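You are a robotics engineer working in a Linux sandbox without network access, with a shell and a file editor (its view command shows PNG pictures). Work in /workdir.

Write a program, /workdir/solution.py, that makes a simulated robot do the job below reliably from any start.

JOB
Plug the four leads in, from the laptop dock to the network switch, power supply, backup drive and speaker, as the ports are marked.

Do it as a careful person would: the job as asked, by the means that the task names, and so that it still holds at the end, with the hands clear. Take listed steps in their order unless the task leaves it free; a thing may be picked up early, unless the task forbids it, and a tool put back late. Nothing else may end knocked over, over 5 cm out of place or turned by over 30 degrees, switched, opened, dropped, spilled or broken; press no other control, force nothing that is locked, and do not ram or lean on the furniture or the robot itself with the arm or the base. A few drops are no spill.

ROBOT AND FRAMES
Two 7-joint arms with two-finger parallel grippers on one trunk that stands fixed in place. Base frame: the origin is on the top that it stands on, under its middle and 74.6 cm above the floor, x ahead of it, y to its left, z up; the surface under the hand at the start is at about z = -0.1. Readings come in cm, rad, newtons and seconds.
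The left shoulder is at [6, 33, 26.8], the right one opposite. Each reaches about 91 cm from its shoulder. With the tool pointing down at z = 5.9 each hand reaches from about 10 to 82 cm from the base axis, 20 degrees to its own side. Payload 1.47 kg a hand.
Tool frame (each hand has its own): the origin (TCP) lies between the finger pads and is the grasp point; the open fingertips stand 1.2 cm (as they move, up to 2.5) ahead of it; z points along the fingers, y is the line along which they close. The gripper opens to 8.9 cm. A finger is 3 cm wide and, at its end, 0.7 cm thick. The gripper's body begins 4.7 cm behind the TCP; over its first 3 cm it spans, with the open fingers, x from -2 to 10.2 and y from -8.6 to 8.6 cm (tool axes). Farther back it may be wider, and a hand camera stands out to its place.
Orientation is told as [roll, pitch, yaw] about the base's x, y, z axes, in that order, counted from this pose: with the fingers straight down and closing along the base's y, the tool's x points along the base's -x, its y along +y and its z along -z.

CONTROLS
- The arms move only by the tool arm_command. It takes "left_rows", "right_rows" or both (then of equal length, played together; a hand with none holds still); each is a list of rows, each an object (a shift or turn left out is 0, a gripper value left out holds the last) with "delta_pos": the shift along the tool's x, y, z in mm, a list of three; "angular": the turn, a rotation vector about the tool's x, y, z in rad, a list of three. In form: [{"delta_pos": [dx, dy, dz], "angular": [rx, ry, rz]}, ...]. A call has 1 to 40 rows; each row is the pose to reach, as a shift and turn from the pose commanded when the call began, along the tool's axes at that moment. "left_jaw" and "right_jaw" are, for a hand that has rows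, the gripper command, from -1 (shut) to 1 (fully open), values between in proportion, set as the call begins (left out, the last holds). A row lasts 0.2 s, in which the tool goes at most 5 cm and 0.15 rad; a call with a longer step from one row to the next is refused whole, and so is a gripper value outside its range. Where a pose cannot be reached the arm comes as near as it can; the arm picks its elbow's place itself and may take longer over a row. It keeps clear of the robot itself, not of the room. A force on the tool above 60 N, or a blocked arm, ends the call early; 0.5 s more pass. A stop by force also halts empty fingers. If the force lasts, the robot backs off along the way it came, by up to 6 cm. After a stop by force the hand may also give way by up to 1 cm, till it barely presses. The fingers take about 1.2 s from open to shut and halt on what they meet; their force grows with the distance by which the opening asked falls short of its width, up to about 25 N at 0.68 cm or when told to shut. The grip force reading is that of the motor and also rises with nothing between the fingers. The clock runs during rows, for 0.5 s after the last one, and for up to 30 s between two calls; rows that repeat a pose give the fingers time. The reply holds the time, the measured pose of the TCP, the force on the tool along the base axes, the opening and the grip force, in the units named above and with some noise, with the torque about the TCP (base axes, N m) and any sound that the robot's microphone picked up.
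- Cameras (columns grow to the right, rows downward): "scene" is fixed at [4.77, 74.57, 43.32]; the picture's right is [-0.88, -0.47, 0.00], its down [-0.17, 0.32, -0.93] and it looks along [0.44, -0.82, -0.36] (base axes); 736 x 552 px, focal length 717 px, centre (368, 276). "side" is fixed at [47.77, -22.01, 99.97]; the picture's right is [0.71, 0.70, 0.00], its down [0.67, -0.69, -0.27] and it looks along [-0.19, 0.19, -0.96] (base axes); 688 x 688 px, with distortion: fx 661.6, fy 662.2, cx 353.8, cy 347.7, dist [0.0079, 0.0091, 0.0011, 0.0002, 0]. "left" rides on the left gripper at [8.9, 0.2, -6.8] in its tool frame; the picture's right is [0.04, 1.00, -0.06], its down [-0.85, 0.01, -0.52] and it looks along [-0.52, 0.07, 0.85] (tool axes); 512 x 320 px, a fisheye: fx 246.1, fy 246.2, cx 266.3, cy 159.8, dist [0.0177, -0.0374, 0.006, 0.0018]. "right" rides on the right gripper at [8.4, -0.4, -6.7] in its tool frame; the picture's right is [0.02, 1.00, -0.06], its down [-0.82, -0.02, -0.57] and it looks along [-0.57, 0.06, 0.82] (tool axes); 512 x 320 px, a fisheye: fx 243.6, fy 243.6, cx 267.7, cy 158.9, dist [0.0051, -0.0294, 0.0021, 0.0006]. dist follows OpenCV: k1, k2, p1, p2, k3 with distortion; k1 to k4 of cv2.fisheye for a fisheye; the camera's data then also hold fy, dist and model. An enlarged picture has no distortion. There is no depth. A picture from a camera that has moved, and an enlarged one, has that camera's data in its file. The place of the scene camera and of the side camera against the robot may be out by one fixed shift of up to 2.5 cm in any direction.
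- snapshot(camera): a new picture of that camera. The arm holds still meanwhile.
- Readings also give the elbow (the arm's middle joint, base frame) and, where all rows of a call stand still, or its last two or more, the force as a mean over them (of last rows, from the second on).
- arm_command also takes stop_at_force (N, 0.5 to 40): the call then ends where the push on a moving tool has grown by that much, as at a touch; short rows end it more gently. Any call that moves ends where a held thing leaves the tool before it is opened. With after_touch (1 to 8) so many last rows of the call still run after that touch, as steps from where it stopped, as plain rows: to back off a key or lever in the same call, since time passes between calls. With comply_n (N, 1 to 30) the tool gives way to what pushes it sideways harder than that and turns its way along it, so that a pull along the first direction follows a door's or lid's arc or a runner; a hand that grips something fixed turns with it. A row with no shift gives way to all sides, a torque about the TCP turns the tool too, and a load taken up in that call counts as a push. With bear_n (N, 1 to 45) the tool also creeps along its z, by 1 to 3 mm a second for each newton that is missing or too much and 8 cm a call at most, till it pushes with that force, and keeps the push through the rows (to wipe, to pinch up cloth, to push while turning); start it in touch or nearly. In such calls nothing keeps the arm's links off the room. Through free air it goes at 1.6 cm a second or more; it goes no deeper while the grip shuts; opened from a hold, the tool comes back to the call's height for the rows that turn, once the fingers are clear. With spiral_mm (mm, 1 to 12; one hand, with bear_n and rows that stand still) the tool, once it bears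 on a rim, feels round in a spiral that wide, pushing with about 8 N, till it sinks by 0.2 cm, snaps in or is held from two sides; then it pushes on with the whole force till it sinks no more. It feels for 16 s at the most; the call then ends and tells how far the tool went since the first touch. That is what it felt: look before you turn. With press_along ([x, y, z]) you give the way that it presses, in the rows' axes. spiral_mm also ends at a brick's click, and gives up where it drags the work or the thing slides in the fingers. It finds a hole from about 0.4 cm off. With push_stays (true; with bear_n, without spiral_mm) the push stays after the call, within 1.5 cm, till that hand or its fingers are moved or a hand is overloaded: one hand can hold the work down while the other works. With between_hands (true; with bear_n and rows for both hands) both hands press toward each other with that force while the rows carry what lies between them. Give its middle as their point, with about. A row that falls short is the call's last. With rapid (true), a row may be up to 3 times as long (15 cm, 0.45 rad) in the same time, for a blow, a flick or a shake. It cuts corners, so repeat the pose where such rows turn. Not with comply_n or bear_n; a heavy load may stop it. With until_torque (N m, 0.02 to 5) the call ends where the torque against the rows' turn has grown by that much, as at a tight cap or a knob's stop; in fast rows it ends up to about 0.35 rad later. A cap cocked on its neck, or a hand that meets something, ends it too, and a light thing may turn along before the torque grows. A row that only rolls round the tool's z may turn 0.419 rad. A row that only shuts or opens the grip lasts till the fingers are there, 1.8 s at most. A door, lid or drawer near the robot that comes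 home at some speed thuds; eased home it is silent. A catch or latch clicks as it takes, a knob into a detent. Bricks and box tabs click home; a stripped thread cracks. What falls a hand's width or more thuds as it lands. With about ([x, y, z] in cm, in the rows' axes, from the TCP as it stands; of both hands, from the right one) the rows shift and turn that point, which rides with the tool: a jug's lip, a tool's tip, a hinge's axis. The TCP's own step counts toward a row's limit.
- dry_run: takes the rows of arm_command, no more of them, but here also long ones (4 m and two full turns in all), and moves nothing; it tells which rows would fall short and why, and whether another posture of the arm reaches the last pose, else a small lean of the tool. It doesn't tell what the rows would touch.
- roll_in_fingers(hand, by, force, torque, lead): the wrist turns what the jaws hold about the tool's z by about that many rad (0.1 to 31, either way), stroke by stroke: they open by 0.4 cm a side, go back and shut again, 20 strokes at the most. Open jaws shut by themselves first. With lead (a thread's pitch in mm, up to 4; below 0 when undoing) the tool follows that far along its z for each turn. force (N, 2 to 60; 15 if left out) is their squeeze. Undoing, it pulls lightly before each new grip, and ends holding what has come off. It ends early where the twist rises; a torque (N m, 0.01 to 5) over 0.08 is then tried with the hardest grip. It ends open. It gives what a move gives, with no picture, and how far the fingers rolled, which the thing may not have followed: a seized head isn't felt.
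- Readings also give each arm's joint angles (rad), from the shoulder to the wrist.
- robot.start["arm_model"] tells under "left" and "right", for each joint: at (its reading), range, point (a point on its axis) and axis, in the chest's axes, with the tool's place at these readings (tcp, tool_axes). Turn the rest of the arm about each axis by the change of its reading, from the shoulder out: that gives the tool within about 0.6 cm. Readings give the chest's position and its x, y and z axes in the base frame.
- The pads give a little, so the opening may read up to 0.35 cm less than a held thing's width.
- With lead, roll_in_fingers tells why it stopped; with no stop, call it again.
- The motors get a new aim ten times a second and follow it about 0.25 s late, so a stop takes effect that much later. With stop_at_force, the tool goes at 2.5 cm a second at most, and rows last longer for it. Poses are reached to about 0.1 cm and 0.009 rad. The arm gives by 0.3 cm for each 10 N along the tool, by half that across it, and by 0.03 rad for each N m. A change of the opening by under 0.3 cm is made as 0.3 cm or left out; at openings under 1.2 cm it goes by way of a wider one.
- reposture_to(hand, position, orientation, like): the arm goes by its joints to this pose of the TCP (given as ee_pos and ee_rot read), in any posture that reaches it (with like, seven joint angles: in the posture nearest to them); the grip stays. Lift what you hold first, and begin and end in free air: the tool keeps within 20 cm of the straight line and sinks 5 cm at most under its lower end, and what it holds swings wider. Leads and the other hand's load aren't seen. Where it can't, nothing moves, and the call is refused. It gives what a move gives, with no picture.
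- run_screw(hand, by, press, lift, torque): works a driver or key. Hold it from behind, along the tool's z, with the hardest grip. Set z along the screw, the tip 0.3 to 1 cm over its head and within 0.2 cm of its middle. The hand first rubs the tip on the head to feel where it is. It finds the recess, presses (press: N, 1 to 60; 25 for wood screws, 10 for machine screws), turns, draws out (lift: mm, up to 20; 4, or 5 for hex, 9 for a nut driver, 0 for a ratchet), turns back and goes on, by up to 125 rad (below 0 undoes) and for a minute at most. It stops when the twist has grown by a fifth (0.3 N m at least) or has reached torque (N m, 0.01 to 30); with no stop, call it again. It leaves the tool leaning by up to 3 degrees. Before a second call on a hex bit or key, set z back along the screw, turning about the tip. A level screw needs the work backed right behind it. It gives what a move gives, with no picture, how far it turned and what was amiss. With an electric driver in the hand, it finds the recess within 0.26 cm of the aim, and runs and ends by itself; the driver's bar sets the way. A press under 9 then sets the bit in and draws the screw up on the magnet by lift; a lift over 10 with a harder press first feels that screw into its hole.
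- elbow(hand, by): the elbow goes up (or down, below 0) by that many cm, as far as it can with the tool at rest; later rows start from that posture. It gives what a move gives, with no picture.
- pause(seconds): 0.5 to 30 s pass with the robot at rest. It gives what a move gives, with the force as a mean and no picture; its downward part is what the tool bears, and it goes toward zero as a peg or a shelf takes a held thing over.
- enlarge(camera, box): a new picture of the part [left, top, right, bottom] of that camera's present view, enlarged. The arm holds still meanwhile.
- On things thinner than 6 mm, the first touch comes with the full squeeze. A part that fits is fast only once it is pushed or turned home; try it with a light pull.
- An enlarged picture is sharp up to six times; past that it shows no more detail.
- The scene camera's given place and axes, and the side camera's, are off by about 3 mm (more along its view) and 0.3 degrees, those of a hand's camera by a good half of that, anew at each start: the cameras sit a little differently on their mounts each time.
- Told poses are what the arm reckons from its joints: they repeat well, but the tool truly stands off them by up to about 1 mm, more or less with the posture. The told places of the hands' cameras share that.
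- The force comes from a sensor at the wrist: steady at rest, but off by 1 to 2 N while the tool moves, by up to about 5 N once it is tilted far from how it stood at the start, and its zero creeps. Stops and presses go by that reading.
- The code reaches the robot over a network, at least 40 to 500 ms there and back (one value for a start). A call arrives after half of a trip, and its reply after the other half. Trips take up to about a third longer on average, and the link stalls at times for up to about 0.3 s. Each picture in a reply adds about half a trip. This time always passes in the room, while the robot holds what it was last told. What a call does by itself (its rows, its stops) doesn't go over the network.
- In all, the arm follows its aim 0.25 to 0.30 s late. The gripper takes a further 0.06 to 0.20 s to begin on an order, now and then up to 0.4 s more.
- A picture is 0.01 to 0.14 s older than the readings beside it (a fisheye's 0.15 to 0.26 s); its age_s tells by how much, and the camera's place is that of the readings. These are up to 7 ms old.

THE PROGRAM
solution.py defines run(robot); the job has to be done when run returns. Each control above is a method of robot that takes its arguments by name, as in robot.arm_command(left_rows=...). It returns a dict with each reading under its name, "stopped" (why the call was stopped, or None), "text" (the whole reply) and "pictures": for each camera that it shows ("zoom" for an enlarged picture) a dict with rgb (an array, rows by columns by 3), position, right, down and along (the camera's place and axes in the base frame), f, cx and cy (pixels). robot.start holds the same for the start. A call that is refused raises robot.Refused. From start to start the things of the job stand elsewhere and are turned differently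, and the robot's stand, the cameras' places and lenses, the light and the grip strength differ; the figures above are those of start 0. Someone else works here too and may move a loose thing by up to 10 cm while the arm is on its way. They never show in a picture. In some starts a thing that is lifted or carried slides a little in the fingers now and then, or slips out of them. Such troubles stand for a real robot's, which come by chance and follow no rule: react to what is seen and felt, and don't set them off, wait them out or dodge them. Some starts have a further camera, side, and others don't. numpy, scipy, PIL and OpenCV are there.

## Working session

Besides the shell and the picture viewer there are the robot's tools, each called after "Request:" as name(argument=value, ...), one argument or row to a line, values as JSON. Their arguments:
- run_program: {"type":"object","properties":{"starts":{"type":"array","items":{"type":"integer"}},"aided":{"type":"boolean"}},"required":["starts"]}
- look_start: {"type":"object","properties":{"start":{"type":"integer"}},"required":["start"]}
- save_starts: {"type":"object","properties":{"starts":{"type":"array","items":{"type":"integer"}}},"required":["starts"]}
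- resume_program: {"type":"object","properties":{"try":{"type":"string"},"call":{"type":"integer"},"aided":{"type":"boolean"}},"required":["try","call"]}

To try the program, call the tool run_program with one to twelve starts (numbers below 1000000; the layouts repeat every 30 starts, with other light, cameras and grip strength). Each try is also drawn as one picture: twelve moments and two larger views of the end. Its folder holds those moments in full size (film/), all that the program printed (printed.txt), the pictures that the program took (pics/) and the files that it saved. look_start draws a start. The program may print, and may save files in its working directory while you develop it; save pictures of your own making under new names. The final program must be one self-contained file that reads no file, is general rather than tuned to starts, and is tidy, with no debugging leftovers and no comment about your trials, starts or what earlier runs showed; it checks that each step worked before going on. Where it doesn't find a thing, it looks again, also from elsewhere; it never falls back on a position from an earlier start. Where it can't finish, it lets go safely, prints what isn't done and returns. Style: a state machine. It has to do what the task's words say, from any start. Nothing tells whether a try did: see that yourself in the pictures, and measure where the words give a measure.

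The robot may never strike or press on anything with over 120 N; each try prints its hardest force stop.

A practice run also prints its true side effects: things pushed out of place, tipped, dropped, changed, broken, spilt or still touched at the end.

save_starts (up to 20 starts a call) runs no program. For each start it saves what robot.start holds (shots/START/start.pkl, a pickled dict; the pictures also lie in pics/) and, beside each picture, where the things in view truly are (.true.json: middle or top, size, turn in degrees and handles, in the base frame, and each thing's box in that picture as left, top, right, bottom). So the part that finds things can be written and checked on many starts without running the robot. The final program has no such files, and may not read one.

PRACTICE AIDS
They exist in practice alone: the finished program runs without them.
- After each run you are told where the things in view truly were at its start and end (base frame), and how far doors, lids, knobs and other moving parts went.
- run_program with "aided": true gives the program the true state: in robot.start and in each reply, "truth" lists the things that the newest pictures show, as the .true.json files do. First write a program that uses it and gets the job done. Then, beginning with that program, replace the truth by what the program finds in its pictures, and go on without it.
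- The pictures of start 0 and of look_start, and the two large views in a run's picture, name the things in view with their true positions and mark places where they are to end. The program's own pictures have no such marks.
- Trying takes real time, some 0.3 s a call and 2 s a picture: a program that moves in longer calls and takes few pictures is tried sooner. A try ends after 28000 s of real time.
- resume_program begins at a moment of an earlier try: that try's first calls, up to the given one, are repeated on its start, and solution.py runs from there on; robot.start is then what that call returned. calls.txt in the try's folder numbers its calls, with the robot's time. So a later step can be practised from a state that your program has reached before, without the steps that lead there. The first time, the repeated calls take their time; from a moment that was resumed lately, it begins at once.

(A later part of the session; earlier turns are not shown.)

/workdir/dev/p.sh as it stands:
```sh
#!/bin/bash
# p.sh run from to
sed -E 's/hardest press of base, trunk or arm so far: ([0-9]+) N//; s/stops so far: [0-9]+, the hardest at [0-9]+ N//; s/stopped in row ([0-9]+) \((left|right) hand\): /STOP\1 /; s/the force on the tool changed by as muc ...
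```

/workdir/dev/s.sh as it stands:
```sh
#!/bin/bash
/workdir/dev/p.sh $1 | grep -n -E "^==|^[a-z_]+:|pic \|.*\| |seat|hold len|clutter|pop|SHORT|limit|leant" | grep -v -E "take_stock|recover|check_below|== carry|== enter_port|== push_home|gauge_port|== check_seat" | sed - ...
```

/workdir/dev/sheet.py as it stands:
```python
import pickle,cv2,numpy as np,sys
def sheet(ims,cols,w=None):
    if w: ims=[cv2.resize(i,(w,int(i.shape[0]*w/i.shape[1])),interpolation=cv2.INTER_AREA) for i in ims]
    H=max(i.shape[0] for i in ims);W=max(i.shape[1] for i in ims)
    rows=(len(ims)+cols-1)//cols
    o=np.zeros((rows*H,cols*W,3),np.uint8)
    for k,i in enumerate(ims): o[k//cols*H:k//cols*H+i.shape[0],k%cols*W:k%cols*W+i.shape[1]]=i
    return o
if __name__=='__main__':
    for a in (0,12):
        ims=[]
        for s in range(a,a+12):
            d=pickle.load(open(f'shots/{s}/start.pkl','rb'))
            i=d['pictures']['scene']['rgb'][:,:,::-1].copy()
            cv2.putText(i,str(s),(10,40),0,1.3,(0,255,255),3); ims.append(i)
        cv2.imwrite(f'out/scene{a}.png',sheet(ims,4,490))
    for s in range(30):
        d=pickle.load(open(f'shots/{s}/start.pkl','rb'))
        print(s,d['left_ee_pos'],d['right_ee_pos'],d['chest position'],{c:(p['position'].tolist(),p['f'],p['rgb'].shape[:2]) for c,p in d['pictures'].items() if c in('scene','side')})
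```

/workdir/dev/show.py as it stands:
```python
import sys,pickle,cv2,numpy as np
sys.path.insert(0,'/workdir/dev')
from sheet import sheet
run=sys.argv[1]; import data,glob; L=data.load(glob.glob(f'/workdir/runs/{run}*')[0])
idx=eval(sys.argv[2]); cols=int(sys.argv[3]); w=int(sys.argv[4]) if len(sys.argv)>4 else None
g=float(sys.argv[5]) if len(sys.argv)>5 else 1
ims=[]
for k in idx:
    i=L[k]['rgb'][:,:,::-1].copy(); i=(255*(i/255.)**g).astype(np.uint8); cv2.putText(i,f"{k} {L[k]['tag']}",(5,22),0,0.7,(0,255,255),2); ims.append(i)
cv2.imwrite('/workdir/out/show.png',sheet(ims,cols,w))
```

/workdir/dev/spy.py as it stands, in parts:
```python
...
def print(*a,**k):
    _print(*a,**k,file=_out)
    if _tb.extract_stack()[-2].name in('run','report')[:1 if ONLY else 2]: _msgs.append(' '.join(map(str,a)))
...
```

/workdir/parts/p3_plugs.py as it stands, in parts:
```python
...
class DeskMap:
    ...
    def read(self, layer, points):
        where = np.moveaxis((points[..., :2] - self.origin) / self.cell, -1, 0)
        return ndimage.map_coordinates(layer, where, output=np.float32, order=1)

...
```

Request:
run_program(
  starts=[245,246,247,248,249,250,251,252,253,254],
)

```text
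start 245: the program ran to its end; ended at 654 s after 323 calls; force stops 0; side effects: none; picture: runs/055_start245/film.png
truly, at the start (base frame, cm): network lead middle [24.3, 24.5, -0.5]; network plug middle [37.3, 9.7, -0.1], turned -98.0 degrees; network plug middle [36.4, 40.7, -0.1], turned -102.0 degrees; power lead middle [35.2, 23.0, -0.5]; power plug middle [39.1, 17.6, -0.1], turned -100.0 degrees; power plug middle [45.6, 29.0, -0.1], turned -70.0 degrees; drive lead middle [37.5, -10.8, -0.5]; drive plug middle [48.1, -9.7, -0.2], turned -86.0 degrees; drive plug middle [40.5, -17.8, -0.2], turned -116.0 degrees; sound lead middle [30.2, -14.5, -0.5]; sound plug middle [42.7, -0.7, -0.1], turned -82.0 degrees; sound plug middle [43.8, -21.9, -0.1], turned -82.0 degrees
truly, at the end (base frame, cm): network lead middle [33.6, 21.4, 0.2]; network plug middle [46.6, 6.4, 2.2], turned -89.0 degrees; network plug middle [46.0, 37.7, 2.2], turned -89.0 degrees; power lead middle [39.1, 16.0, 0.8]; power plug middle [46.2, 10.8, 2.2], turned -89.0 degrees; power plug middle [46.0, 23.2, 2.3], turned -89.0 degrees; drive lead middle [39.4, -8.8, 0.7]; drive plug middle [46.5, -2.4, 2.2], turned -89.0 degrees; drive plug middle [46.7, -14.8, 2.3], turned -89.0 degrees; sound lead middle [34.9, -14.2, 0.3]; sound plug middle [46.7, 2.0, 2.2], turned -89.0 degrees; sound plug middle [47.3, -29.3, 2.3], turned -89.0 degrees
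.n.n.s.sRs.pF.pF.d.d
END t 654 cpu 54; WANT 46.4,6.4 45.8,37.7 46.1,10.8 45.8,23.2 46.3,-2.4 46.6,-14.8 46.6,2.0 47.3,-29.3 z2.4 x1

start 246: the program ran to its end; ended at 778 s after 476 calls; force stops 0; side effects: none; picture: runs/055_start246/film.png
truly, at the start (base frame, cm): network lead middle [11.1, 8.7, -0.2]; network plug middle [27.7, -0.1, 0.3], turned -89.0 degrees; network plug middle [20.2, 25.9, 0.3], turned -56.0 degrees; power lead middle [33.4, 5.6, -0.1]; power plug middle [39.5, -1.2, 0.2], turned -93.0 degrees; power plug middle [41.3, 11.1, 0.2], turned -101.0 degrees; drive lead middle [26.3, -18.5, -0.2]; drive plug middle [30.4, -11.6, 0.1], turned -111.0 degrees; drive plug middle [34.0, -21.2, 0.1], turned -28.0 degrees; sound lead middle [25.0, -23.7, -0.2]; sound plug middle [32.8, -4.3, 0.2], turned -28.0 degrees; sound plug middle [40.0, -40.6, 0.2], turned -98.0 degrees
truly, at the end (base frame, cm): network lead middle [28.7, 15.1, 0.6]; network plug middle [40.9, -0.1, 2.6], turned -91.0 degrees; network plug middle [41.2, 31.2, 2.6], turned -91.0 degrees; power lead middle [33.7, 9.3, 1.5]; power plug middle [40.6, 4.3, 2.6], turned -91.0 degrees; power plug middle [40.8, 16.7, 2.6], turned -90.0 degrees; drive lead middle [33.1, -14.8, 1.1]; drive plug middle [40.5, -8.9, 2.6], turned -91.0 degrees; drive plug middle [40.4, -21.3, 2.6], turned -90.0 degrees; sound lead middle [28.4, -19.5, 0.5]; sound plug middle [40.9, -4.5, 2.6], turned -90.0 degrees; sound plug middle [40.6, -35.8, 2.6], turned -90.0 degrees
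.n.F.nF.pF.p.sF.s.d.d
pick: the fingers came down on something; END t 778 cpu 85; WANT 40.6,-0.1 41.0,31.3 40.5,4.4 40.6,16.7 40.3,-8.9 40.3,-21.3 40.7,-4.5 40.5,-35.8 z2.7 x1

start 247: the program ran to its end; ended at 828 s after 412 calls; force stops 0; side effects: none; picture: runs/055_start247/film.png
truly, at the start (base frame, cm): network lead middle [27.7, 29.0, -0.5]; network plug middle [39.6, 10.9, -0.1], turned -124.0 degrees; network plug middle [40.6, 44.7, -0.2], turned -91.0 degrees; power lead middle [32.3, 16.7, -0.5]; power plug middle [40.2, 14.7, -0.2], turned -69.0 degrees; power plug middle [36.3, 25.7, -0.2], turned -59.0 degrees; drive lead middle [34.3, -11.3, -0.6]; drive plug middle [41.8, -7.9, -0.3], turned -100.0 degrees; drive plug middle [41.1, -19.0, -0.3], turned -113.0 degrees; sound lead middle [31.5, -8.8, -0.6]; sound plug middle [44.4, 0.3, -0.2], turned -165.0 degrees; sound plug middle [38.8, -27.6, -0.2], turned -97.0 degrees
truly, at the end (base frame, cm): network lead middle [32.8, 23.6, 0.3]; network plug middle [46.3, 10.9, 2.2], turned -84.0 degrees; network plug middle [42.7, 42.1, 2.2], turned -83.0 degrees; power lead middle [38.3, 20.1, 1.6]; power plug middle [45.5, 15.3, 2.2], turned -84.0 degrees; power plug middle [44.1, 27.6, 2.2], turned -82.0 degrees; drive lead middle [40.6, -4.4, 0.8]; drive plug middle [47.0, 2.2, 2.2], turned -83.0 degrees; drive plug middle [48.5, -10.1, 2.1], turned -83.0 degrees; sound lead middle [35.9, -10.5, 0.2]; sound plug middle [46.9, 6.6, 2.2], turned -84.0 degrees; sound plug middle [50.5, -24.5, 2.2], turned -83.0 degrees
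.F.F.n.nF.s.sRs.p.p.d.d.d
pick: the fingers came down on something x2; enter_port: the drive plug did not find its port; END t 828 cpu 67; WANT 46.2,11.0 42.6,42.1 45.4,15.3 44.0,27.6 46.9,2.1 48.4,-10.2 46.8,6.6 50.4,-24.5 z2.3 x1

start 248: the program ran to its end; ended at 779 s after 361 calls; force stops 0; side effects: none; picture: runs/055_start248/film.png
truly, at the start (base frame, cm): network lead middle [21.3, 22.7, -0.5]; network plug middle [29.8, 2.9, 0.0], turned -109.0 degrees; network plug middle [35.8, 32.3, 0.0], turned -105.0 degrees; power lead middle [26.7, 10.0, -0.4]; power plug middle [32.4, 11.7, -0.1], turned -8.0 degrees; power plug middle [30.7, 19.3, -0.1], turned -48.0 degrees; drive lead middle [27.4, -12.6, -0.5]; drive plug middle [36.2, -7.7, -0.2], turned -93.0 degrees; drive plug middle [33.6, -18.8, -0.2], turned -90.0 degrees; sound lead middle [23.0, -18.5, -0.5]; sound plug middle [34.6, -1.2, -0.1], turned -68.0 degrees; sound plug middle [37.5, -32.7, -0.1], turned -87.0 degrees
truly, at the end (base frame, cm): network lead middle [32.1, 20.6, 0.3]; network plug middle [43.6, 3.6, 2.3], turned -93.0 degrees; network plug middle [45.3, 34.9, 2.3], turned -93.0 degrees; power lead middle [36.5, 14.4, 0.8]; power plug middle [43.5, 8.0, 2.3], turned -93.0 degrees; power plug middle [44.2, 20.4, 2.3], turned -93.0 degrees; drive lead middle [35.1, -11.0, 1.5]; drive plug middle [42.8, -5.2, 2.3], turned -92.0 degrees; drive plug middle [42.1, -17.5, 2.3], turned -93.0 degrees; sound lead middle [29.7, -15.5, 0.3]; sound plug middle [43.4, -0.8, 2.3], turned -93.0 degrees; sound plug middle [41.7, -32.0, 2.3], turned -93.0 degrees
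.F.n.n.s.sRs.p.F.p.d.d
pick: the fingers came down on something x2; END t 779 cpu 67; WANT 43.3,3.6 45.0,34.9 43.3,8.0 44.0,20.4 42.6,-5.1 42.0,-17.5 43.3,-0.8 41.6,-32.0 z2.4 x1

start 249: the program ran to its end; ended at 719 s after 405 calls; force stops 0; side effects: none; picture: runs/055_start249/film.png
truly, at the start (base frame, cm): network lead middle [26.7, 29.9, -0.1]; network plug middle [25.4, 10.0, 0.3], turned -99.0 degrees; network plug middle [47.7, 40.5, 0.3], turned -80.0 degrees; power lead middle [37.9, 21.5, 0.0]; power plug middle [46.3, 16.0, 0.3], turned -88.0 degrees; power plug middle [43.9, 30.1, 0.3], turned -51.0 degrees; drive lead middle [30.9, -11.0, -0.1]; drive plug middle [36.8, -2.3, 0.2], turned -92.0 degrees; drive plug middle [38.1, -17.3, 0.2], turned -64.0 degrees; sound lead middle [26.3, -14.4, -0.1]; sound plug middle [39.9, 2.7, 0.3], turned -71.0 degrees; sound plug middle [35.8, -32.3, 0.3], turned -96.0 degrees
truly, at the end (base frame, cm): network lead middle [34.8, 23.4, 0.7]; network plug middle [45.1, 4.4, 2.7], turned -95.0 degrees; network plug middle [47.9, 35.6, 2.7], turned -95.0 degrees; power lead middle [38.6, 16.0, 1.4]; power plug middle [45.2, 8.8, 2.7], turned -96.0 degrees; power plug middle [46.3, 21.1, 2.7], turned -95.0 degrees; drive lead middle [36.2, -9.9, 1.1]; drive plug middle [44.0, -4.3, 2.7], turned -96.0 degrees; drive plug middle [42.9, -16.7, 2.6], turned -94.0 degrees; sound lead middle [31.4, -13.9, 0.7]; sound plug middle [44.8, 0.0, 2.7], turned -95.0 degrees; sound plug middle [42.0, -31.2, 2.7], turned -95.0 degrees
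FF.s.sRs.n.nF.p.p.d.d
free_plug: the network lead caught on the way; END t 719 cpu 69; WANT 45.0,4.4 47.8,35.6 45.2,8.8 46.3,21.1 43.9,-4.4 42.9,-16.7 44.7,0.0 41.9,-31.2 z2.8 x1

start 250: the program ran to its end; ended at 639 s after 313 calls; force stops 0; side effects: none; picture: runs/055_start250/film.png
truly, at the start (base frame, cm): network lead middle [29.9, 23.7, -0.6]; network plug middle [29.9, 9.0, -0.2], turned -92.0 degrees; network plug middle [49.2, 27.2, -0.2], turned -164.0 degrees; power lead middle [34.8, 20.1, -0.6]; power plug middle [38.3, 10.5, -0.3], turned -124.0 degrees; power plug middle [42.5, 20.0, -0.3], turned -144.0 degrees; drive lead middle [22.0, -17.5, -0.6]; drive plug middle [28.9, -7.1, -0.4], turned -54.0 degrees; drive plug middle [28.1, -25.4, -0.4], turned -88.0 degrees; sound lead middle [17.9, -16.0, -0.6]; sound plug middle [28.1, 2.6, -0.3], turned -91.0 degrees; sound plug middle [31.0, -35.2, -0.3], turned -131.0 degrees
truly, at the end (base frame, cm): network lead middle [34.1, 18.1, 0.1]; network plug middle [42.5, 0.4, 2.1], turned -105.0 degrees; network plug middle [50.5, 30.6, 2.2], turned -105.0 degrees; power lead middle [37.8, 12.7, 1.1]; power plug middle [43.4, 4.7, 2.1], turned -105.0 degrees; power plug middle [46.6, 16.7, 2.1], turned -105.0 degrees; drive lead middle [31.3, -12.0, 1.1]; drive plug middle [40.0, -8.0, 2.2], turned -105.0 degrees; drive plug middle [36.8, -20.0, 2.1], turned -105.0 degrees; sound lead middle [25.1, -16.9, 0.1]; sound plug middle [41.5, -3.9, 2.1], turned -105.0 degrees; sound plug middle [33.5, -34.2, 2.1], turned -104.0 degrees
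.nF.n.s.sRs.p.pF.d.d
END t 639 cpu 46; WANT 42.3,0.4 50.4,30.7 43.3,4.8 46.5,16.8 39.8,-8.1 36.8,-20.1 41.3,-3.9 33.4,-34.2 z2.2 x1

start 251: the program ran to its end; ended at 533 s after 294 calls; force stops 0; side effects: none; picture: runs/055_start251/film.png
truly, at the start (base frame, cm): network lead middle [25.4, 24.4, -0.5]; network plug middle [32.7, 3.4, -0.1], turned -139.0 degrees; network plug middle [36.4, 32.2, -0.1], turned -160.0 degrees; power lead middle [29.1, 15.5, -0.5]; power plug middle [33.9, 10.8, -0.2], turned -83.0 degrees; power plug middle [36.3, 13.5, -0.2], turned -151.0 degrees; drive lead middle [28.2, -11.4, -0.5]; drive plug middle [37.8, -7.8, -0.3], turned -91.0 degrees; drive plug middle [33.6, -17.0, -0.3], turned -90.0 degrees; sound lead middle [19.1, -17.9, -0.5]; sound plug middle [33.7, -5.6, -0.2], turned -92.0 degrees; sound plug middle [29.6, -37.8, -0.2], turned -125.0 degrees
truly, at the end (base frame, cm): network lead middle [35.7, 15.6, 0.2]; network plug middle [44.8, -0.3, 2.2], turned -101.0 degrees; network plug middle [50.4, 30.5, 2.2], turned -100.0 degrees; power lead middle [39.2, 11.6, 1.1]; power plug middle [45.3, 4.1, 2.2], turned -100.0 degrees; power plug middle [47.5, 16.3, 2.2], turned -100.0 degrees; drive lead middle [34.5, -13.6, 1.3]; drive plug middle [42.9, -8.9, 2.2], turned -100.0 degrees; drive plug middle [40.6, -21.1, 2.2], turned -100.0 degrees; sound lead middle [28.8, -16.8, 0.2]; sound plug middle [44.0, -4.6, 2.2], turned -100.0 degrees; sound plug middle [38.3, -35.4, 2.2], turned -101.0 degrees
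.n.nF.s.s.p.p.d.d
END t 533 cpu 46; WANT 44.5,-0.3 50.3,30.5 45.2,4.1 47.4,16.3 42.7,-8.9 40.5,-21.1 43.9,-4.7 38.2,-35.4 z2.3 x1

start 252: the program ran to its end; ended at 774 s after 439 calls; force stops 0; side effects: none; picture: runs/055_start252/film.png
truly, at the start (base frame, cm): network lead middle [20.8, 40.9, 0.0]; network plug middle [24.5, 23.5, 0.5], turned -66.0 degrees; network plug middle [37.8, 55.6, 0.5], turned -98.0 degrees; power lead middle [25.0, 34.2, 0.1]; power plug middle [31.0, 27.7, 0.4], turned -87.0 degrees; power plug middle [33.4, 38.5, 0.4], turned -117.0 degrees; drive lead middle [34.3, 5.9, 0.0]; drive plug middle [43.3, 8.8, 0.3], turned -106.0 degrees; drive plug middle [40.2, -0.9, 0.3], turned -108.0 degrees; sound lead middle [31.3, 4.0, 0.0]; sound plug middle [42.5, 27.5, 0.4], turned -49.0 degrees; sound plug middle [38.5, -12.4, 0.4], turned -47.0 degrees
truly, at the end (base frame, cm): network lead middle [32.1, 32.3, 0.7]; network plug middle [44.1, 22.0, 2.8], turned -81.0 degrees; network plug middle [40.4, 53.2, 2.8], turned -83.0 degrees; power lead middle [35.3, 31.4, 1.4]; power plug middle [43.4, 26.4, 2.8], turned -83.0 degrees; power plug middle [41.9, 38.7, 2.8], turned -84.0 degrees; drive lead middle [38.5, 6.1, 1.3]; drive plug middle [44.9, 13.3, 2.8], turned -83.0 degrees; drive plug middle [46.4, 1.0, 2.8], turned -83.0 degrees; sound lead middle [37.6, 4.5, 1.1]; sound plug middle [44.7, 17.7, 2.8], turned 98.0 degrees; sound plug middle [48.4, -13.4, 2.8], turned -83.0 degrees
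.n.nFF.F.s.sF.p.p.d.d
pick: the fingers came down on something; END t 774 cpu 77; WANT 44.0,22.1 40.3,53.2 43.3,26.4 41.8,38.8 44.8,13.3 46.3,0.9 44.6,17.7 48.3,-13.4 z2.9 x1

start 253: the program ran to its end; ended at 888 s after 433 calls; force stops 0; side effects: none; picture: runs/055_start253/film.png
truly, at the start (base frame, cm): network lead middle [26.2, 34.2, -0.1]; network plug middle [24.5, 12.7, 0.3], turned -167.0 degrees; network plug middle [40.5, 33.8, 0.3], turned -127.0 degrees; power lead middle [43.8, 24.1, -0.1]; power plug middle [48.9, 15.3, 0.3], turned -148.0 degrees; power plug middle [52.2, 26.3, 0.3], turned -108.0 degrees; drive lead middle [30.3, -8.0, -0.1]; drive plug middle [35.5, -4.0, 0.2], turned -122.0 degrees; drive plug middle [38.1, -15.2, 0.2], turned -108.0 degrees; sound lead middle [21.1, -10.2, -0.1]; sound plug middle [36.8, 1.3, 0.3], turned -120.0 degrees; sound plug middle [28.1, -25.4, 0.3], turned -72.0 degrees
truly, at the end (base frame, cm): network lead middle [42.7, 25.7, 0.9]; network plug middle [52.5, 35.9, 2.7], turned -97.0 degrees; network plug middle [48.7, 4.9, 2.6], turned -97.0 degrees; power lead middle [42.6, 15.9, 1.3]; power plug middle [48.9, 9.3, 2.7], turned -98.0 degrees; power plug middle [50.5, 21.6, 2.7], turned -97.0 degrees; drive lead middle [39.8, -9.7, 1.5]; drive plug middle [47.3, -3.8, 2.7], turned -97.0 degrees; drive plug middle [45.8, -16.1, 2.6], turned -97.0 degrees; sound lead middle [34.0, -12.6, 0.6]; sound plug middle [48.2, 0.5, 2.6], turned -97.0 degrees; sound plug middle [44.3, -30.5, 2.6], turned -98.0 degrees
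FF.n.n.sF.sRsF.p.p.d.d
END t 888 cpu 63; WANT 48.5,4.8 52.3,35.9 48.8,9.3 50.3,21.6 47.2,-3.9 45.7,-16.2 48.1,0.5 44.2,-30.6 z2.8 x1

start 254: the program ran to its end; ended at 818 s after 402 calls; force stops 0; side effects: none; picture: runs/055_start254/film.png
truly, at the start (base frame, cm): network lead middle [26.7, 14.8, -0.3]; network plug middle [42.5, 1.1, 0.1], turned -80.0 degrees; network plug middle [35.0, 32.2, 0.1], turned -38.0 degrees; power lead middle [35.7, 13.8, -0.3]; power plug middle [42.8, 6.9, 0.1], turned -123.0 degrees; power plug middle [42.6, 22.2, 0.1], turned -58.0 degrees; drive lead middle [25.2, -3.2, -0.3]; drive plug middle [31.4, -3.8, 0.0], turned -166.0 degrees; drive plug middle [28.5, -13.3, 0.0], turned -132.0 degrees; sound lead middle [17.8, -10.1, -0.2]; sound plug middle [36.4, -1.3, 0.1], turned -97.0 degrees; sound plug middle [24.0, -24.0, 0.1], turned -119.0 degrees
truly, at the end (base frame, cm): network lead middle [35.2, 21.2, 0.4]; network plug middle [45.4, 3.1, 2.5], turned -94.0 degrees; network plug middle [47.9, 34.3, 2.5], turned -95.0 degrees; power lead middle [38.7, 13.7, 1.0]; power plug middle [45.5, 7.5, 2.5], turned -95.0 degrees; power plug middle [46.5, 19.8, 2.5], turned -94.0 degrees; drive lead middle [36.6, -11.4, 1.5]; drive plug middle [44.4, -5.6, 2.5], turned -95.0 degrees; drive plug middle [43.5, -18.0, 2.5], turned -94.0 degrees; sound lead middle [31.7, -15.0, 0.5]; sound plug middle [45.1, -1.3, 2.4], turned -94.0 degrees; sound plug middle [42.7, -32.5, 2.4], turned -95.0 degrees
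.p.p.n.n.s.F.F.sRs.d.d
pick: the fingers came down on something x2; END t 818 cpu 56; WANT 45.3,3.1 47.7,34.3 45.4,7.5 46.4,19.9 44.3,-5.7 43.4,-18.0 45.0,-1.3 42.6,-32.5 z2.5 x1
```

```bash
cd /workdir && cp -r parts old/parts_055
```

```text
(no output)
```

Request:
run_program(
  starts=[255,256,257,258,259,260,261,262,263,264],
)

```text
start 255: the program ran to its end; ended at 679 s after 318 calls; force stops 0; side effects: none; picture: runs/056_start255/film.png
truly, at the start (base frame, cm): network lead middle [26.0, 24.4, -0.4]; network plug middle [27.5, 4.8, 0.0], turned -99.0 degrees; network plug middle [46.8, 35.3, 0.0], turned -89.0 degrees; power lead middle [43.9, 22.4, -0.3]; power plug middle [51.0, 14.3, 0.0], turned -126.0 degrees; power plug middle [51.3, 26.6, 0.0], turned -105.0 degrees; drive lead middle [36.0, -15.8, -0.4]; drive plug middle [41.1, -3.7, -0.1], turned -40.0 degrees; drive plug middle [42.4, -23.0, -0.1], turned -71.0 degrees; sound lead middle [23.5, -14.0, -0.4]; sound plug middle [34.4, 4.2, 0.0], turned -71.0 degrees; sound plug middle [37.2, -30.8, 0.0], turned -113.0 degrees
truly, at the end (base frame, cm): network lead middle [38.2, 21.5, 0.4]; network plug middle [49.0, 3.9, 2.4], turned -97.0 degrees; network plug middle [52.7, 35.0, 2.4], turned -97.0 degrees; power lead middle [42.6, 15.2, 1.4]; power plug middle [49.2, 8.3, 2.4], turned -97.0 degrees; power plug middle [50.7, 20.6, 2.4], turned -96.0 degrees; drive lead middle [39.6, -9.6, 1.2]; drive plug middle [47.6, -4.8, 2.4], turned -97.0 degrees; drive plug middle [46.2, -17.1, 2.4], turned -97.0 degrees; sound lead middle [34.4, -14.6, 0.4]; sound plug middle [48.5, -0.5, 2.4], turned -97.0 degrees; sound plug middle [44.8, -31.5, 2.4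], turned -97.0 degrees
.n.n.s.sF.pF.p.dF.d
END t 678 cpu 53; WANT 48.8,4.0 52.6,35.0 49.2,8.4 50.6,20.7 47.5,-4.7 46.1,-17.0 48.4,-0.4 44.8,-31.5 z2.5 x1

start 256: the program ran to its end; ended at 614 s after 351 calls; force stops 0; side effects: none; picture: runs/056_start256/film.png
truly, at the start (base frame, cm): network lead middle [24.6, 24.6, -0.7]; network plug middle [33.5, 7.8, -0.3], turned -78.0 degrees; network plug middle [36.4, 39.4, -0.3], turned -134.0 degrees; power lead middle [28.2, 7.4, -0.2]; power plug middle [36.4, 2.9, -0.3], turned -80.0 degrees; power plug middle [33.5, 17.4, -0.3], turned -57.0 degrees; drive lead middle [30.0, -16.8, -0.7]; drive plug middle [35.7, -9.3, -0.4], turned -55.0 degrees; drive plug middle [36.7, -15.9, -0.4], turned -29.0 degrees; sound lead middle [25.1, -14.2, -0.7]; sound plug middle [35.2, 0.4, -0.3], turned -108.0 degrees; sound plug middle [38.2, -33.5, -0.3], turned -106.0 degrees
truly, at the end (base frame, cm): network lead middle [28.0, 18.8, -0.1]; network plug middle [40.8, 3.3, 2.0], turned -90.0 degrees; network plug middle [40.5, 34.6, 2.0], turned -90.0 degrees; power lead middle [33.0, 13.4, 1.0]; power plug middle [40.5, 7.7, 2.0], turned -90.0 degrees; power plug middle [40.4, 20.1, 2.0], turned -90.0 degrees; drive lead middle [33.3, -11.2, 0.8]; drive plug middle [40.6, -5.5, 2.0], turned -89.0 degrees; drive plug middle [40.7, -17.9, 2.0], turned -89.0 degrees; sound lead middle [28.4, -16.4, 0.1]; sound plug middle [40.9, -1.1, 2.0], turned -90.0 degrees; sound plug middle [41.1, -32.4, 2.1], turned -90.0 degrees
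F.p.p.F.n.n.s.s.dF.d
pick: the fingers came down on something; END t 614 cpu 70; WANT 40.7,3.3 40.4,34.6 40.4,7.7 40.3,20.1 40.4,-5.5 40.6,-17.9 40.7,-1.1 41.0,-32.4 z2.1 x1

start 257: the program ran to its end; ended at 744 s after 342 calls; force stops 0; side effects: none; picture: runs/056_start257/film.png
truly, at the start (base frame, cm): network lead middle [19.2, 14.3, 0.2]; network plug middle [29.9, -1.4, 0.6], turned -114.0 degrees; network plug middle [34.9, 27.1, 0.6], turned -95.0 degrees; power lead middle [31.0, 17.4, 0.2]; power plug middle [28.8, 7.4, 0.5], turned -158.0 degrees; power plug middle [39.1, 14.4, 0.5], turned -129.0 degrees; drive lead middle [27.4, -15.5, 0.2]; drive plug middle [37.6, -8.4, 0.4], turned -70.0 degrees; drive plug middle [30.8, -21.9, 0.4], turned -97.0 degrees; sound lead middle [18.7, -30.5, 0.2]; sound plug middle [17.4, -7.5, 0.5], turned -17.0 degrees; sound plug middle [33.4, -40.1, 0.5], turned -63.0 degrees
truly, at the end (base frame, cm): network lead middle [28.3, 10.5, 1.0]; network plug middle [39.6, -5.5, 2.9], turned -94.0 degrees; network plug middle [42.0, 25.7, 3.0], turned -94.0 degrees; power lead middle [33.1, 6.1, 2.1]; power plug middle [39.6, -1.1, 3.0], turned -94.0 degrees; power plug middle [40.6, 11.2, 3.1], turned -92.0 degrees; drive lead middle [31.0, -20.4, 2.2]; drive plug middle [38.6, -14.3, 2.9], turned -94.0 degrees; drive plug middle [37.7, -26.6, 3.0], turned -95.0 degrees; sound lead middle [26.7, -24.6, 0.8]; sound plug middle [39.3, -9.9, 2.9], turned -94.0 degrees; sound plug middle [36.9, -41.1, 2.9], turned -94.0 degrees
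F.d.d.n.n.s.sRs.pF.p
END t 744 cpu 56; WANT 39.4,-5.4 41.7,25.7 39.5,-1.1 40.4,11.3 38.4,-14.2 37.6,-26.6 39.1,-9.9 36.8,-41.0 z3.0 x1

start 258: the program ran to its end; ended at 622 s after 314 calls; force stops 0; side effects: none; picture: runs/056_start258/film.png
truly, at the start (base frame, cm): network lead middle [30.9, 25.6, -0.4]; network plug middle [42.8, 13.2, 0.0], turned -99.0 degrees; network plug middle [43.2, 45.2, 0.0], turned -61.0 degrees; power lead middle [28.1, 16.2, -0.2]; power plug middle [34.0, 7.2, 0.0], turned -109.0 degrees; power plug middle [36.2, 22.4, 0.0], turned -100.0 degrees; drive lead middle [33.1, -13.9, -0.4]; drive plug middle [42.5, -8.5, -0.1], turned -98.0 degrees; drive plug middle [37.3, -21.4, -0.1], turned -81.0 degrees; sound lead middle [25.3, -14.6, -0.4]; sound plug middle [42.4, 0.3, 0.0], turned -63.0 degrees; sound plug middle [32.5, -31.6, 0.0], turned -99.0 degrees
truly, at the end (base frame, cm): network lead middle [35.1, 23.8, 0.4]; network plug middle [46.2, 8.4, 2.4], turned -96.0 degrees; network plug middle [48.7, 39.6, 2.4], turned -94.0 degrees; power lead middle [39.4, 19.3, 1.3]; power plug middle [46.3, 12.8, 2.4], turned -94.0 degrees; power plug middle [47.3, 25.2, 2.4], turned -94.0 degrees; drive lead middle [37.5, -5.5, 1.4]; drive plug middle [45.3, -0.3, 2.4], turned -95.0 degrees; drive plug middle [44.3, -12.7, 2.4], turned -94.0 degrees; sound lead middle [32.5, -10.3, 0.4]; sound plug middle [46.0, 4.0, 2.4], turned -94.0 degrees; sound plug middle [43.6, -27.2, 2.4], turned -94.0 degrees
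.n.n.s.sRs.p.pF.d.d
END t 622 cpu 47; WANT 46.1,8.4 48.5,39.6 46.2,12.8 47.2,25.1 45.1,-0.3 44.2,-12.7 45.8,4.1 43.4,-27.1 z2.5 x1

start 259: the program ran to its end; ended at 669 s after 317 calls; force stops 0; side effects: none; picture: runs/056_start259/film.png
truly, at the start (base frame, cm): network lead middle [24.3, 16.3, 0.1]; network plug middle [41.1, 5.5, 0.5], turned -72.0 degrees; network plug middle [33.7, 30.4, 0.5], turned -96.0 degrees; power lead middle [25.7, 18.6, 0.1]; power plug middle [27.0, 14.7, 0.4], turned -63.0 degrees; power plug middle [37.0, 18.6, 0.4], turned -112.0 degrees; drive lead middle [31.0, -12.3, 0.1]; drive plug middle [38.8, -4.7, 0.3], turned -62.0 degrees; drive plug middle [36.8, -14.4, 0.3], turned -52.0 degrees; sound lead middle [18.6, -16.3, 0.1]; sound plug middle [30.2, -1.4, 0.4], turned -85.0 degrees; sound plug middle [33.0, -30.8, 0.4], turned -84.0 degrees
truly, at the end (base frame, cm): network lead middle [29.6, 20.2, 0.8]; network plug middle [42.7, 5.3, 2.8], turned -89.0 degrees; network plug middle [42.0, 36.6, 2.8], turned -89.0 degrees; power lead middle [34.8, 16.0, 1.6]; power plug middle [42.3, 9.7, 2.8], turned -88.0 degrees; power plug middle [42.0, 22.1, 2.8], turned -88.0 degrees; drive lead middle [35.4, -9.9, 1.7]; drive plug middle [42.6, -3.5, 2.8], turned -88.0 degrees; drive plug middle [42.9, -15.9, 2.8], turned -88.0 degrees; sound lead middle [30.6, -14.1, 0.8]; sound plug middle [42.8, 0.9, 2.8], turned -89.0 degrees; sound plug middle [43.6, -30.4, 2.8], turned -89.0 degrees
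.n.n.s.sRs.p.p.d.d
END t 669 cpu 47; WANT 42.5,5.4 41.7,36.6 42.1,9.7 41.9,22.1 42.4,-3.5 42.8,-15.9 42.7,0.9 43.4,-30.4 z2.9 x1

start 260: the program ran to its end; ended at 623 s after 308 calls; force stops 0; side effects: none; picture: runs/056_start260/film.png
truly, at the start (base frame, cm): network lead middle [26.3, 13.8, -0.3]; network plug middle [40.9, 2.0, 0.1], turned -47.0 degrees; network plug middle [32.0, 36.2, 0.1], turned -57.0 degrees; power lead middle [27.3, 15.6, -0.2]; power plug middle [31.2, 7.4, 0.1], turned -94.0 degrees; power plug middle [36.5, 18.9, 0.1], turned -109.0 degrees; drive lead middle [27.8, -11.5, -0.1]; drive plug middle [36.6, -8.7, 0.0], turned -111.0 degrees; drive plug middle [33.1, -20.0, 0.0], turned -114.0 degrees; sound lead middle [28.0, -19.5, -0.2]; sound plug middle [38.5, -3.2, 0.1], turned -95.0 degrees; sound plug middle [42.0, -34.0, 0.1], turned -90.0 degrees
truly, at the end (base frame, cm): network lead middle [27.4, 15.7, 0.5]; network plug middle [42.2, 3.0, 2.5], turned -80.0 degrees; network plug middle [36.9, 33.8, 2.5], turned -80.0 degrees; power lead middle [32.9, 12.9, 1.8]; power plug middle [41.2, 7.3, 2.5], turned -81.0 degrees; power plug middle [39.1, 19.5, 2.6], turned -81.0 degrees; drive lead middle [37.3, -13.1, 1.0]; drive plug middle [43.4, -5.8, 2.5], turned -80.0 degrees; drive plug middle [45.5, -18.0, 2.4], turned -80.0 degrees; sound lead middle [35.2, -21.2, 0.5]; sound plug middle [43.0, -1.4, 2.5], turned -80.0 degrees; sound plug middle [48.3, -32.2, 2.5], turned -80.0 degrees
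F.n.n.s.sRs.p.p.d.d
END t 623 cpu 52; WANT 42.1,2.9 36.8,33.8 41.1,7.2 39.0,19.5 43.3,-5.8 45.4,-18.0 42.9,-1.4 48.2,-32.3 z2.6 x1

start 261: the program ran to its end; ended at 705 s after 367 calls; force stops 0; side effects: none; picture: runs/056_start261/film.png
truly, at the start (base frame, cm): network lead middle [27.6, 17.9, -0.1]; network plug middle [36.9, 6.7, 0.3], turned -61.0 degrees; network plug middle [42.3, 34.0, 0.3], turned -47.0 degrees; power lead middle [39.0, 26.1, -0.1]; power plug middle [39.3, 16.9, 0.2], turned -159.0 degrees; power plug middle [48.2, 25.0, 0.2], turned -125.0 degrees; drive lead middle [33.6, -3.6, 0.0]; drive plug middle [42.1, 1.6, 0.1], turned -100.0 degrees; drive plug middle [39.9, -10.6, 0.1], turned -100.0 degrees; sound lead middle [29.1, -19.0, -0.1]; sound plug middle [36.2, -5.1, 0.3], turned -128.0 degrees; sound plug middle [44.7, -28.2, 0.2], turned -61.0 degrees
truly, at the end (base frame, cm): network lead middle [34.6, 18.5, 0.6]; network plug middle [46.7, 2.5, 2.6], turned -92.0 degrees; network plug middle [47.5, 33.8, 2.6], turned -92.0 degrees; power lead middle [39.9, 12.9, 1.2]; power plug middle [46.5, 6.9, 2.6], turned -92.0 degrees; power plug middle [46.9, 19.3, 2.6], turned -91.0 degrees; drive lead middle [38.6, -12.5, 1.3]; drive plug middle [46.1, -6.3, 2.6], turned -91.0 degrees; drive plug middle [45.8, -18.7, 2.5], turned -92.0 degrees; sound lead middle [33.5, -18.4, 0.5]; sound plug middle [46.6, -1.9, 2.6], turned -92.0 degrees; sound plug middle [45.8, -33.2, 2.6], turned -92.0 degrees
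.d.d.n.F.n.sF.sRs.pF.p
pick: the fingers came down on something; END t 705 cpu 66; WANT 46.4,2.5 47.4,33.8 46.4,6.9 46.7,19.3 45.8,-6.3 45.6,-18.6 46.4,-1.9 45.5,-33.1 z2.7 x1

start 262: the program ran to its end; ended at 767 s after 390 calls; force stops 0; side effects: none; picture: runs/056_start262/film.png
truly, at the start (base frame, cm): network lead middle [45.2, 6.7, 2.5]; network plug middle [60.3, -3.9, 0.5], turned -63.0 degrees; network plug middle [46.6, 24.4, 0.5], turned -65.0 degrees; power lead middle [36.7, 10.9, 0.4]; power plug middle [46.4, 4.0, 0.4], turned -119.0 degrees; power plug middle [40.7, 13.4, 0.5], turned -123.0 degrees; drive lead middle [31.8, -10.6, 0.1]; drive plug middle [39.7, -12.3, 0.3], turned -154.0 degrees; drive plug middle [32.3, -21.2, 0.3], turned -149.0 degrees; sound lead middle [31.1, -13.4, 0.1]; sound plug middle [42.9, -1.3, 0.4], turned -148.0 degrees; sound plug middle [41.5, -27.1, 0.4], turned -69.0 degrees
truly, at the end (base frame, cm): network lead middle [41.7, 13.8, 2.1]; network plug middle [47.9, 1.6, 2.8], turned -89.0 degrees; network plug middle [47.5, 32.9, 2.8], turned -90.0 degrees; power lead middle [40.2, 12.1, 2.0]; power plug middle [47.4, 18.4, 2.8], turned 90.0 degrees; power plug middle [47.6, 6.0, 2.8], turned 91.0 degrees; drive lead middle [40.5, -13.6, 1.4]; drive plug middle [47.7, -7.2, 2.8], turned -89.0 degrees; drive plug middle [47.8, -19.7, 2.7], turned -89.0 degrees; sound lead middle [35.5, -18.4, 0.8]; sound plug middle [48.0, -2.8, 2.8], turned -89.0 degrees; sound plug middle [48.4, -34.1, 2.8], turned -90.0 degrees
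F.n.n.s.sRsF.F.p.p.d.d
pick: the fingers came down on something; END t 767 cpu 74; WANT 47.7,1.7 47.3,32.9 47.4,6.0 47.3,18.4 47.6,-7.2 47.8,-19.5 47.9,-2.8 48.3,-34.1 z2.9 x1

start 263: the program ran to its end; ended at 591 s after 318 calls; force stops 0; side effects: none; picture: runs/056_start263/film.png
truly, at the start (base frame, cm): network lead middle [26.1, 14.5, -0.2]; network plug middle [41.2, -2.2, 0.2], turned -90.0 degrees; network plug middle [34.1, 25.5, 0.2], turned -111.0 degrees; power lead middle [29.0, 14.2, -0.1]; power plug middle [29.3, 6.1, 0.2], turned -145.0 degrees; power plug middle [39.0, 11.5, 0.2], turned -105.0 degrees; drive lead middle [26.8, -14.1, 0.0]; drive plug middle [27.7, -4.3, 0.1], turned -30.0 degrees; drive plug middle [36.1, -16.7, 0.1], turned -123.0 degrees; sound lead middle [30.1, -20.2, -0.1]; sound plug middle [38.5, -12.5, 0.2], turned -145.0 degrees; sound plug middle [43.8, -37.5, 0.2], turned -142.0 degrees
truly, at the end (base frame, cm): network lead middle [31.1, 15.6, 0.6]; network plug middle [44.4, 0.6, 2.6], turned -87.0 degrees; network plug middle [42.6, 31.8, 2.6], turned -86.0 degrees; power lead middle [36.3, 10.6, 1.1]; power plug middle [43.9, 4.9, 2.6], turned -87.0 degrees; power plug middle [43.2, 17.3, 2.6], turned -87.0 degrees; drive lead middle [37.9, -15.2, 1.1]; drive plug middle [44.7, -8.3, 2.6], turned -86.0 degrees; drive plug middle [45.4, -20.7, 2.6], turned -86.0 degrees; sound lead middle [33.5, -19.6, 0.6]; sound plug middle [44.7, -3.9, 2.6], turned -87.0 degrees; sound plug middle [46.6, -35.1, 2.6], turned -87.0 degrees
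.n.n.sF.sRsF.p.p.d.d
END t 591 cpu 46; WANT 44.3,0.5 42.4,31.7 43.8,4.9 43.0,17.2 44.5,-8.3 45.3,-20.6 44.7,-3.9 46.5,-35.1 z2.7 x1

start 264: the program ran to its end; ended at 881 s after 476 calls; force stops 0; side effects: none; picture: runs/056_start264/film.png
truly, at the start (base frame, cm): network lead middle [29.5, 17.9, -0.1]; network plug middle [32.4, 2.1, 0.3], turned -56.0 degrees; network plug middle [45.8, 30.9, 0.3], turned -138.0 degrees; power lead middle [33.2, 13.9, -0.1]; power plug middle [42.4, 7.2, 0.2], turned -120.0 degrees; power plug middle [37.7, 19.8, 0.2], turned -101.0 degrees; drive lead middle [30.0, -7.9, -0.1]; drive plug middle [42.1, -5.2, 0.1], turned -93.0 degrees; drive plug middle [29.6, -17.3, 0.2], turned -145.0 degrees; sound lead middle [32.7, -13.8, 0.0]; sound plug middle [46.4, 1.2, 0.2], turned -97.0 degrees; sound plug middle [45.3, -29.3, 0.2], turned -112.0 degrees
truly, at the end (base frame, cm): network lead middle [34.7, 18.2, 0.6]; network plug middle [47.7, 2.3, 2.6], turned -89.0 degrees; network plug middle [47.3, 33.6, 2.6], turned -89.0 degrees; power lead middle [40.2, 12.1, 1.4]; power plug middle [47.4, 6.7, 2.6], turned -90.0 degrees; power plug middle [47.2, 19.1, 2.6], turned -89.0 degrees; drive lead middle [40.7, -12.0, 1.2]; drive plug middle [47.5, -6.5, 2.6], turned -89.0 degrees; drive plug middle [47.7, -18.9, 2.6], turned -91.0 degrees; sound lead middle [45.4, -15.7, 3.0]; sound plug middle [47.8, -2.1, 2.6], turned -89.0 degrees; sound plug middle [48.2, -33.4, 2.6], turned -90.0 degrees
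.s.sRs.nF.n.p.p.F.F.F.d.F.d
pick: the fingers came down on something x4; END t 881 cpu 98; WANT 47.6,2.3 47.2,33.6 47.3,6.7 47.2,19.1 47.4,-6.5 47.6,-18.9 47.7,-2.1 48.2,-33.4 z2.7 x1
```

```bash
cd /workdir && dev/s.sh 056_264 | grep -v -E "pic \||SHORT|== find_plug" | cut -c1-110 | sed -n '3,12p;30,60p'; dev/p.sh 056_264 | grep -B3 "came down" | grep g3.5 | cut -c1-120; dev/p.sh 056_264 | grep touch | grep '\[' | grep -v STOP | tail -1
```

```text
54:== sight_plug c53 p28 sound laptop dock
57: clutter 0.00
58:== pick c55 p29 sound laptop dock
79: seat sound -0.08
92:== sight_plug c78 p34 sound speaker
95: clutter 0.00
96:== pick c80 p35 sound speaker
116: seat sound 0.52
117:== regrip c95 p36 sound speaker
148:== sight_plug c120 p42 network laptop dock
328:== sight_plug c251 p76 drive laptop dock
331: clutter 0.11
332:== pick c253 p77 drive laptop dock
337:pick: the fingers came down on something
358:== sight_plug c273 p86 drive laptop dock
361: clutter 0.06
362:== free_plug c275 p87 drive laptop dock
366: hold len 9.4 d [42. -5.25] -0.12 m0.91 -> d [39.92 -8.63] 0.51 m1.00
386:== sight_plug c295 p92 drive laptop dock
389: clutter 0.15
390:== pick c297 p93 drive laptop dock
395:pick: the fingers came down on something
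408:== sight_plug c309 p97 drive laptop dock
411: clutter 0.05
412:== free_plug c311 p98 drive laptop dock
416: hold len 9.9 d [39.5 -8.41] 0.36 m0.92 -> d [35.85 -2.66] -0.79 m1.00
437:== sight_plug c332 p103 drive laptop dock
440: clutter 1.93
441:== pick c334 p104 drive laptop dock
446:pick: the fingers came down on something
459:== sight_plug c346 p108 drive laptop dock
462: clutter 0.71
463:== free_plug c348 p109 drive laptop dock
467: hold len 3.9 d [34.94 -3.63] -1.04 m0.88 -> d [39.92 -8.61] 0.01 m1.00
496:== sight_plug c377 p119 drive backup drive
499: clutter 0.00
500:== pick c379 p120 drive backup drive
522: seat drive 0.0
532:== sight_plug c402 p124 drive laptop dock
535: clutter 0.54
536:== pick c404 p125 drive laptop dock
 257 r [41.48 -5.12 2.48] [-0. 0. -0.08] [0.2 0.1 2.1] 2.69 g3.5 E-8 J1.8,-1.1 STOP7 touch
 301 r [39. -8.57 2.42] [0. 0. 0.39] [-0.2 0.1 1.6] 2.72 g3.5 E-10 J2.0,-1.0 STOP9 touch
 338 r [34.78 -3.16 3.08] [ 0. 0. -1.] [-0.3 0.3 3.9] 2.69 g3.5 E-6 J2.0,-1.2 STOP5 touch
 408 r [42.32 -9.06 2.54] [0. 0. 0.7] [ 0.5 -0.1 1.4] 2.72 g3.5 E-10 J1.8,-1.0 STOP7 touch
 touch [-0.25 -0.28 -0.27 -0.28 -0.27 -0.29 -0.29 -0.26 -0.27 -0.26 -0.28 -0.26 -0.28]
```

```bash
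cd /workdir && python dev/show.py 056_start264 "[32,76,87,92,98,103,109,124]" 4 340 0.8
```

```text
(no output)
```

View /workdir/out/show.png

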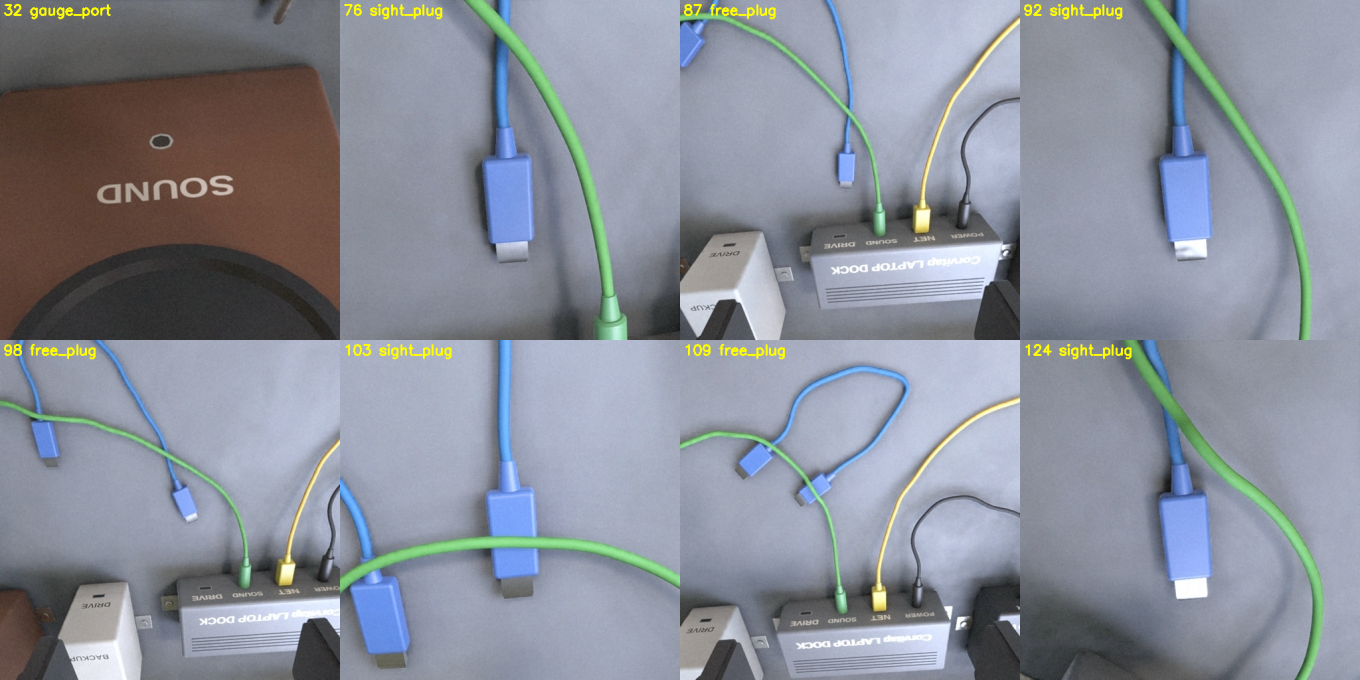

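```bash
cd /workdir && cat > dev/aborts.py <<'EOF'
import sys,glob,re,numpy as np
for r in sorted(sum((glob.glob(f'/workdir/runs/{a}_*') for a in sys.argv[1:]),[])):
    T=open(r+'/trace.txt').read(); B=T.split('== ')
    tt=re.findall(r'touch \[([^]]*)\]',T); h=np.percentile(np.array(tt[-1].split(),float),30) if tt else 0
    out=[]
    for k,b in enumerate(B):
        if b.startswith(('pick','free_plug')):
            g=[l for l in b.split('\n') if 'g3.5' in l or 'g7.0' in l]
            z=float(re.findall(r'\[([^]]*)\]',g[-1])[0].split()[2])-h-2.42 if g else 9
            bad=re.search(r'^(pick|free_plug): (.*)',b,re.M); L=re.findall(r'hold len ([\d.]+)',b); lead=b.split('\n')[0].split()[7][0]
            if bad or L: out.append(f"{lead}{'F'+L[-1] if L else 'P'}{' z%.2f'%z if z>.12 else ''}{' !'+bad[2].split()[-1] if bad else ''}")
    print(r[-12:],' | '.join(out))
EOF
python dev/aborts.py 053 054 055 056
```

```text
053_start232 nF0.0 | sF0.0 z0.16 | pF12.9 | pF0.0 | dF0.0 z0.29
053_start233 sF4.3 | pF0.0 z0.44
053_start239 nF13.3 | nP !cm | nF0.0 | nF5.3 | nF0.0 | dF5.4 | dF4.9 | dF17.4 !way | dF8.4 | dF9.9 z0.45 !something | dP !cm | dF0.0 z0.63 !something
054_start239 nF13.3 | nF0.0 | nF0.0
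054_start269 nF13.3 | nF7.8 | dF7.4
055_start245 pF3.9 | dF5.4
055_start246 nP z0.24 !something | nF0.0 | pF3.9 | pF5.9 | sF4.8
055_start247 nP z0.64 !something | nF12.3 | nP z0.37 !something | nF0.0 z0.36 | sF4.3
055_start248 nP z0.37 !something | nF0.0 z0.38 | pP z0.33 !something | pF0.0
055_start249 nF0.0 !way | nF3.8 | pF0.0
055_start250 nF4.3 | dF3.9
055_start251 sF7.8
055_start252 sF3.8 | sF8.3 | sP z0.36 !something | sF0.0 | pF0.0
055_start253 nF0.0 | nF0.0 | sF0.0 | pF4.9
055_start254 sP z0.85 !something | sF5.8 | sP z0.45 !something | sF3.8
056_start255 pF3.9 | pF3.9 | dF0.0 z0.14
056_start256 pF0.0 | nP z0.37 !something | nF4.8 | dF0.0 z0.17
056_start257 dF0.0 | pF0.0
056_start258 dF0.0 z0.16
056_start259 
056_start260 nF13.3
056_start261 nP z0.22 !something | nF9.3 | sF5.3 | pF4.4
056_start262 nF0.0 | pF0.0 | pP z1.16 !something | pF5.4
056_start263 sF4.3 | pF0.0 z0.39
056_start264 nF4.3 | dP z0.34 !something | dF9.4 | dP z0.28 !something | dF9.9 | dP z0.94 !something | dF3.9 | dP z0.40 !something | dF9.9
```

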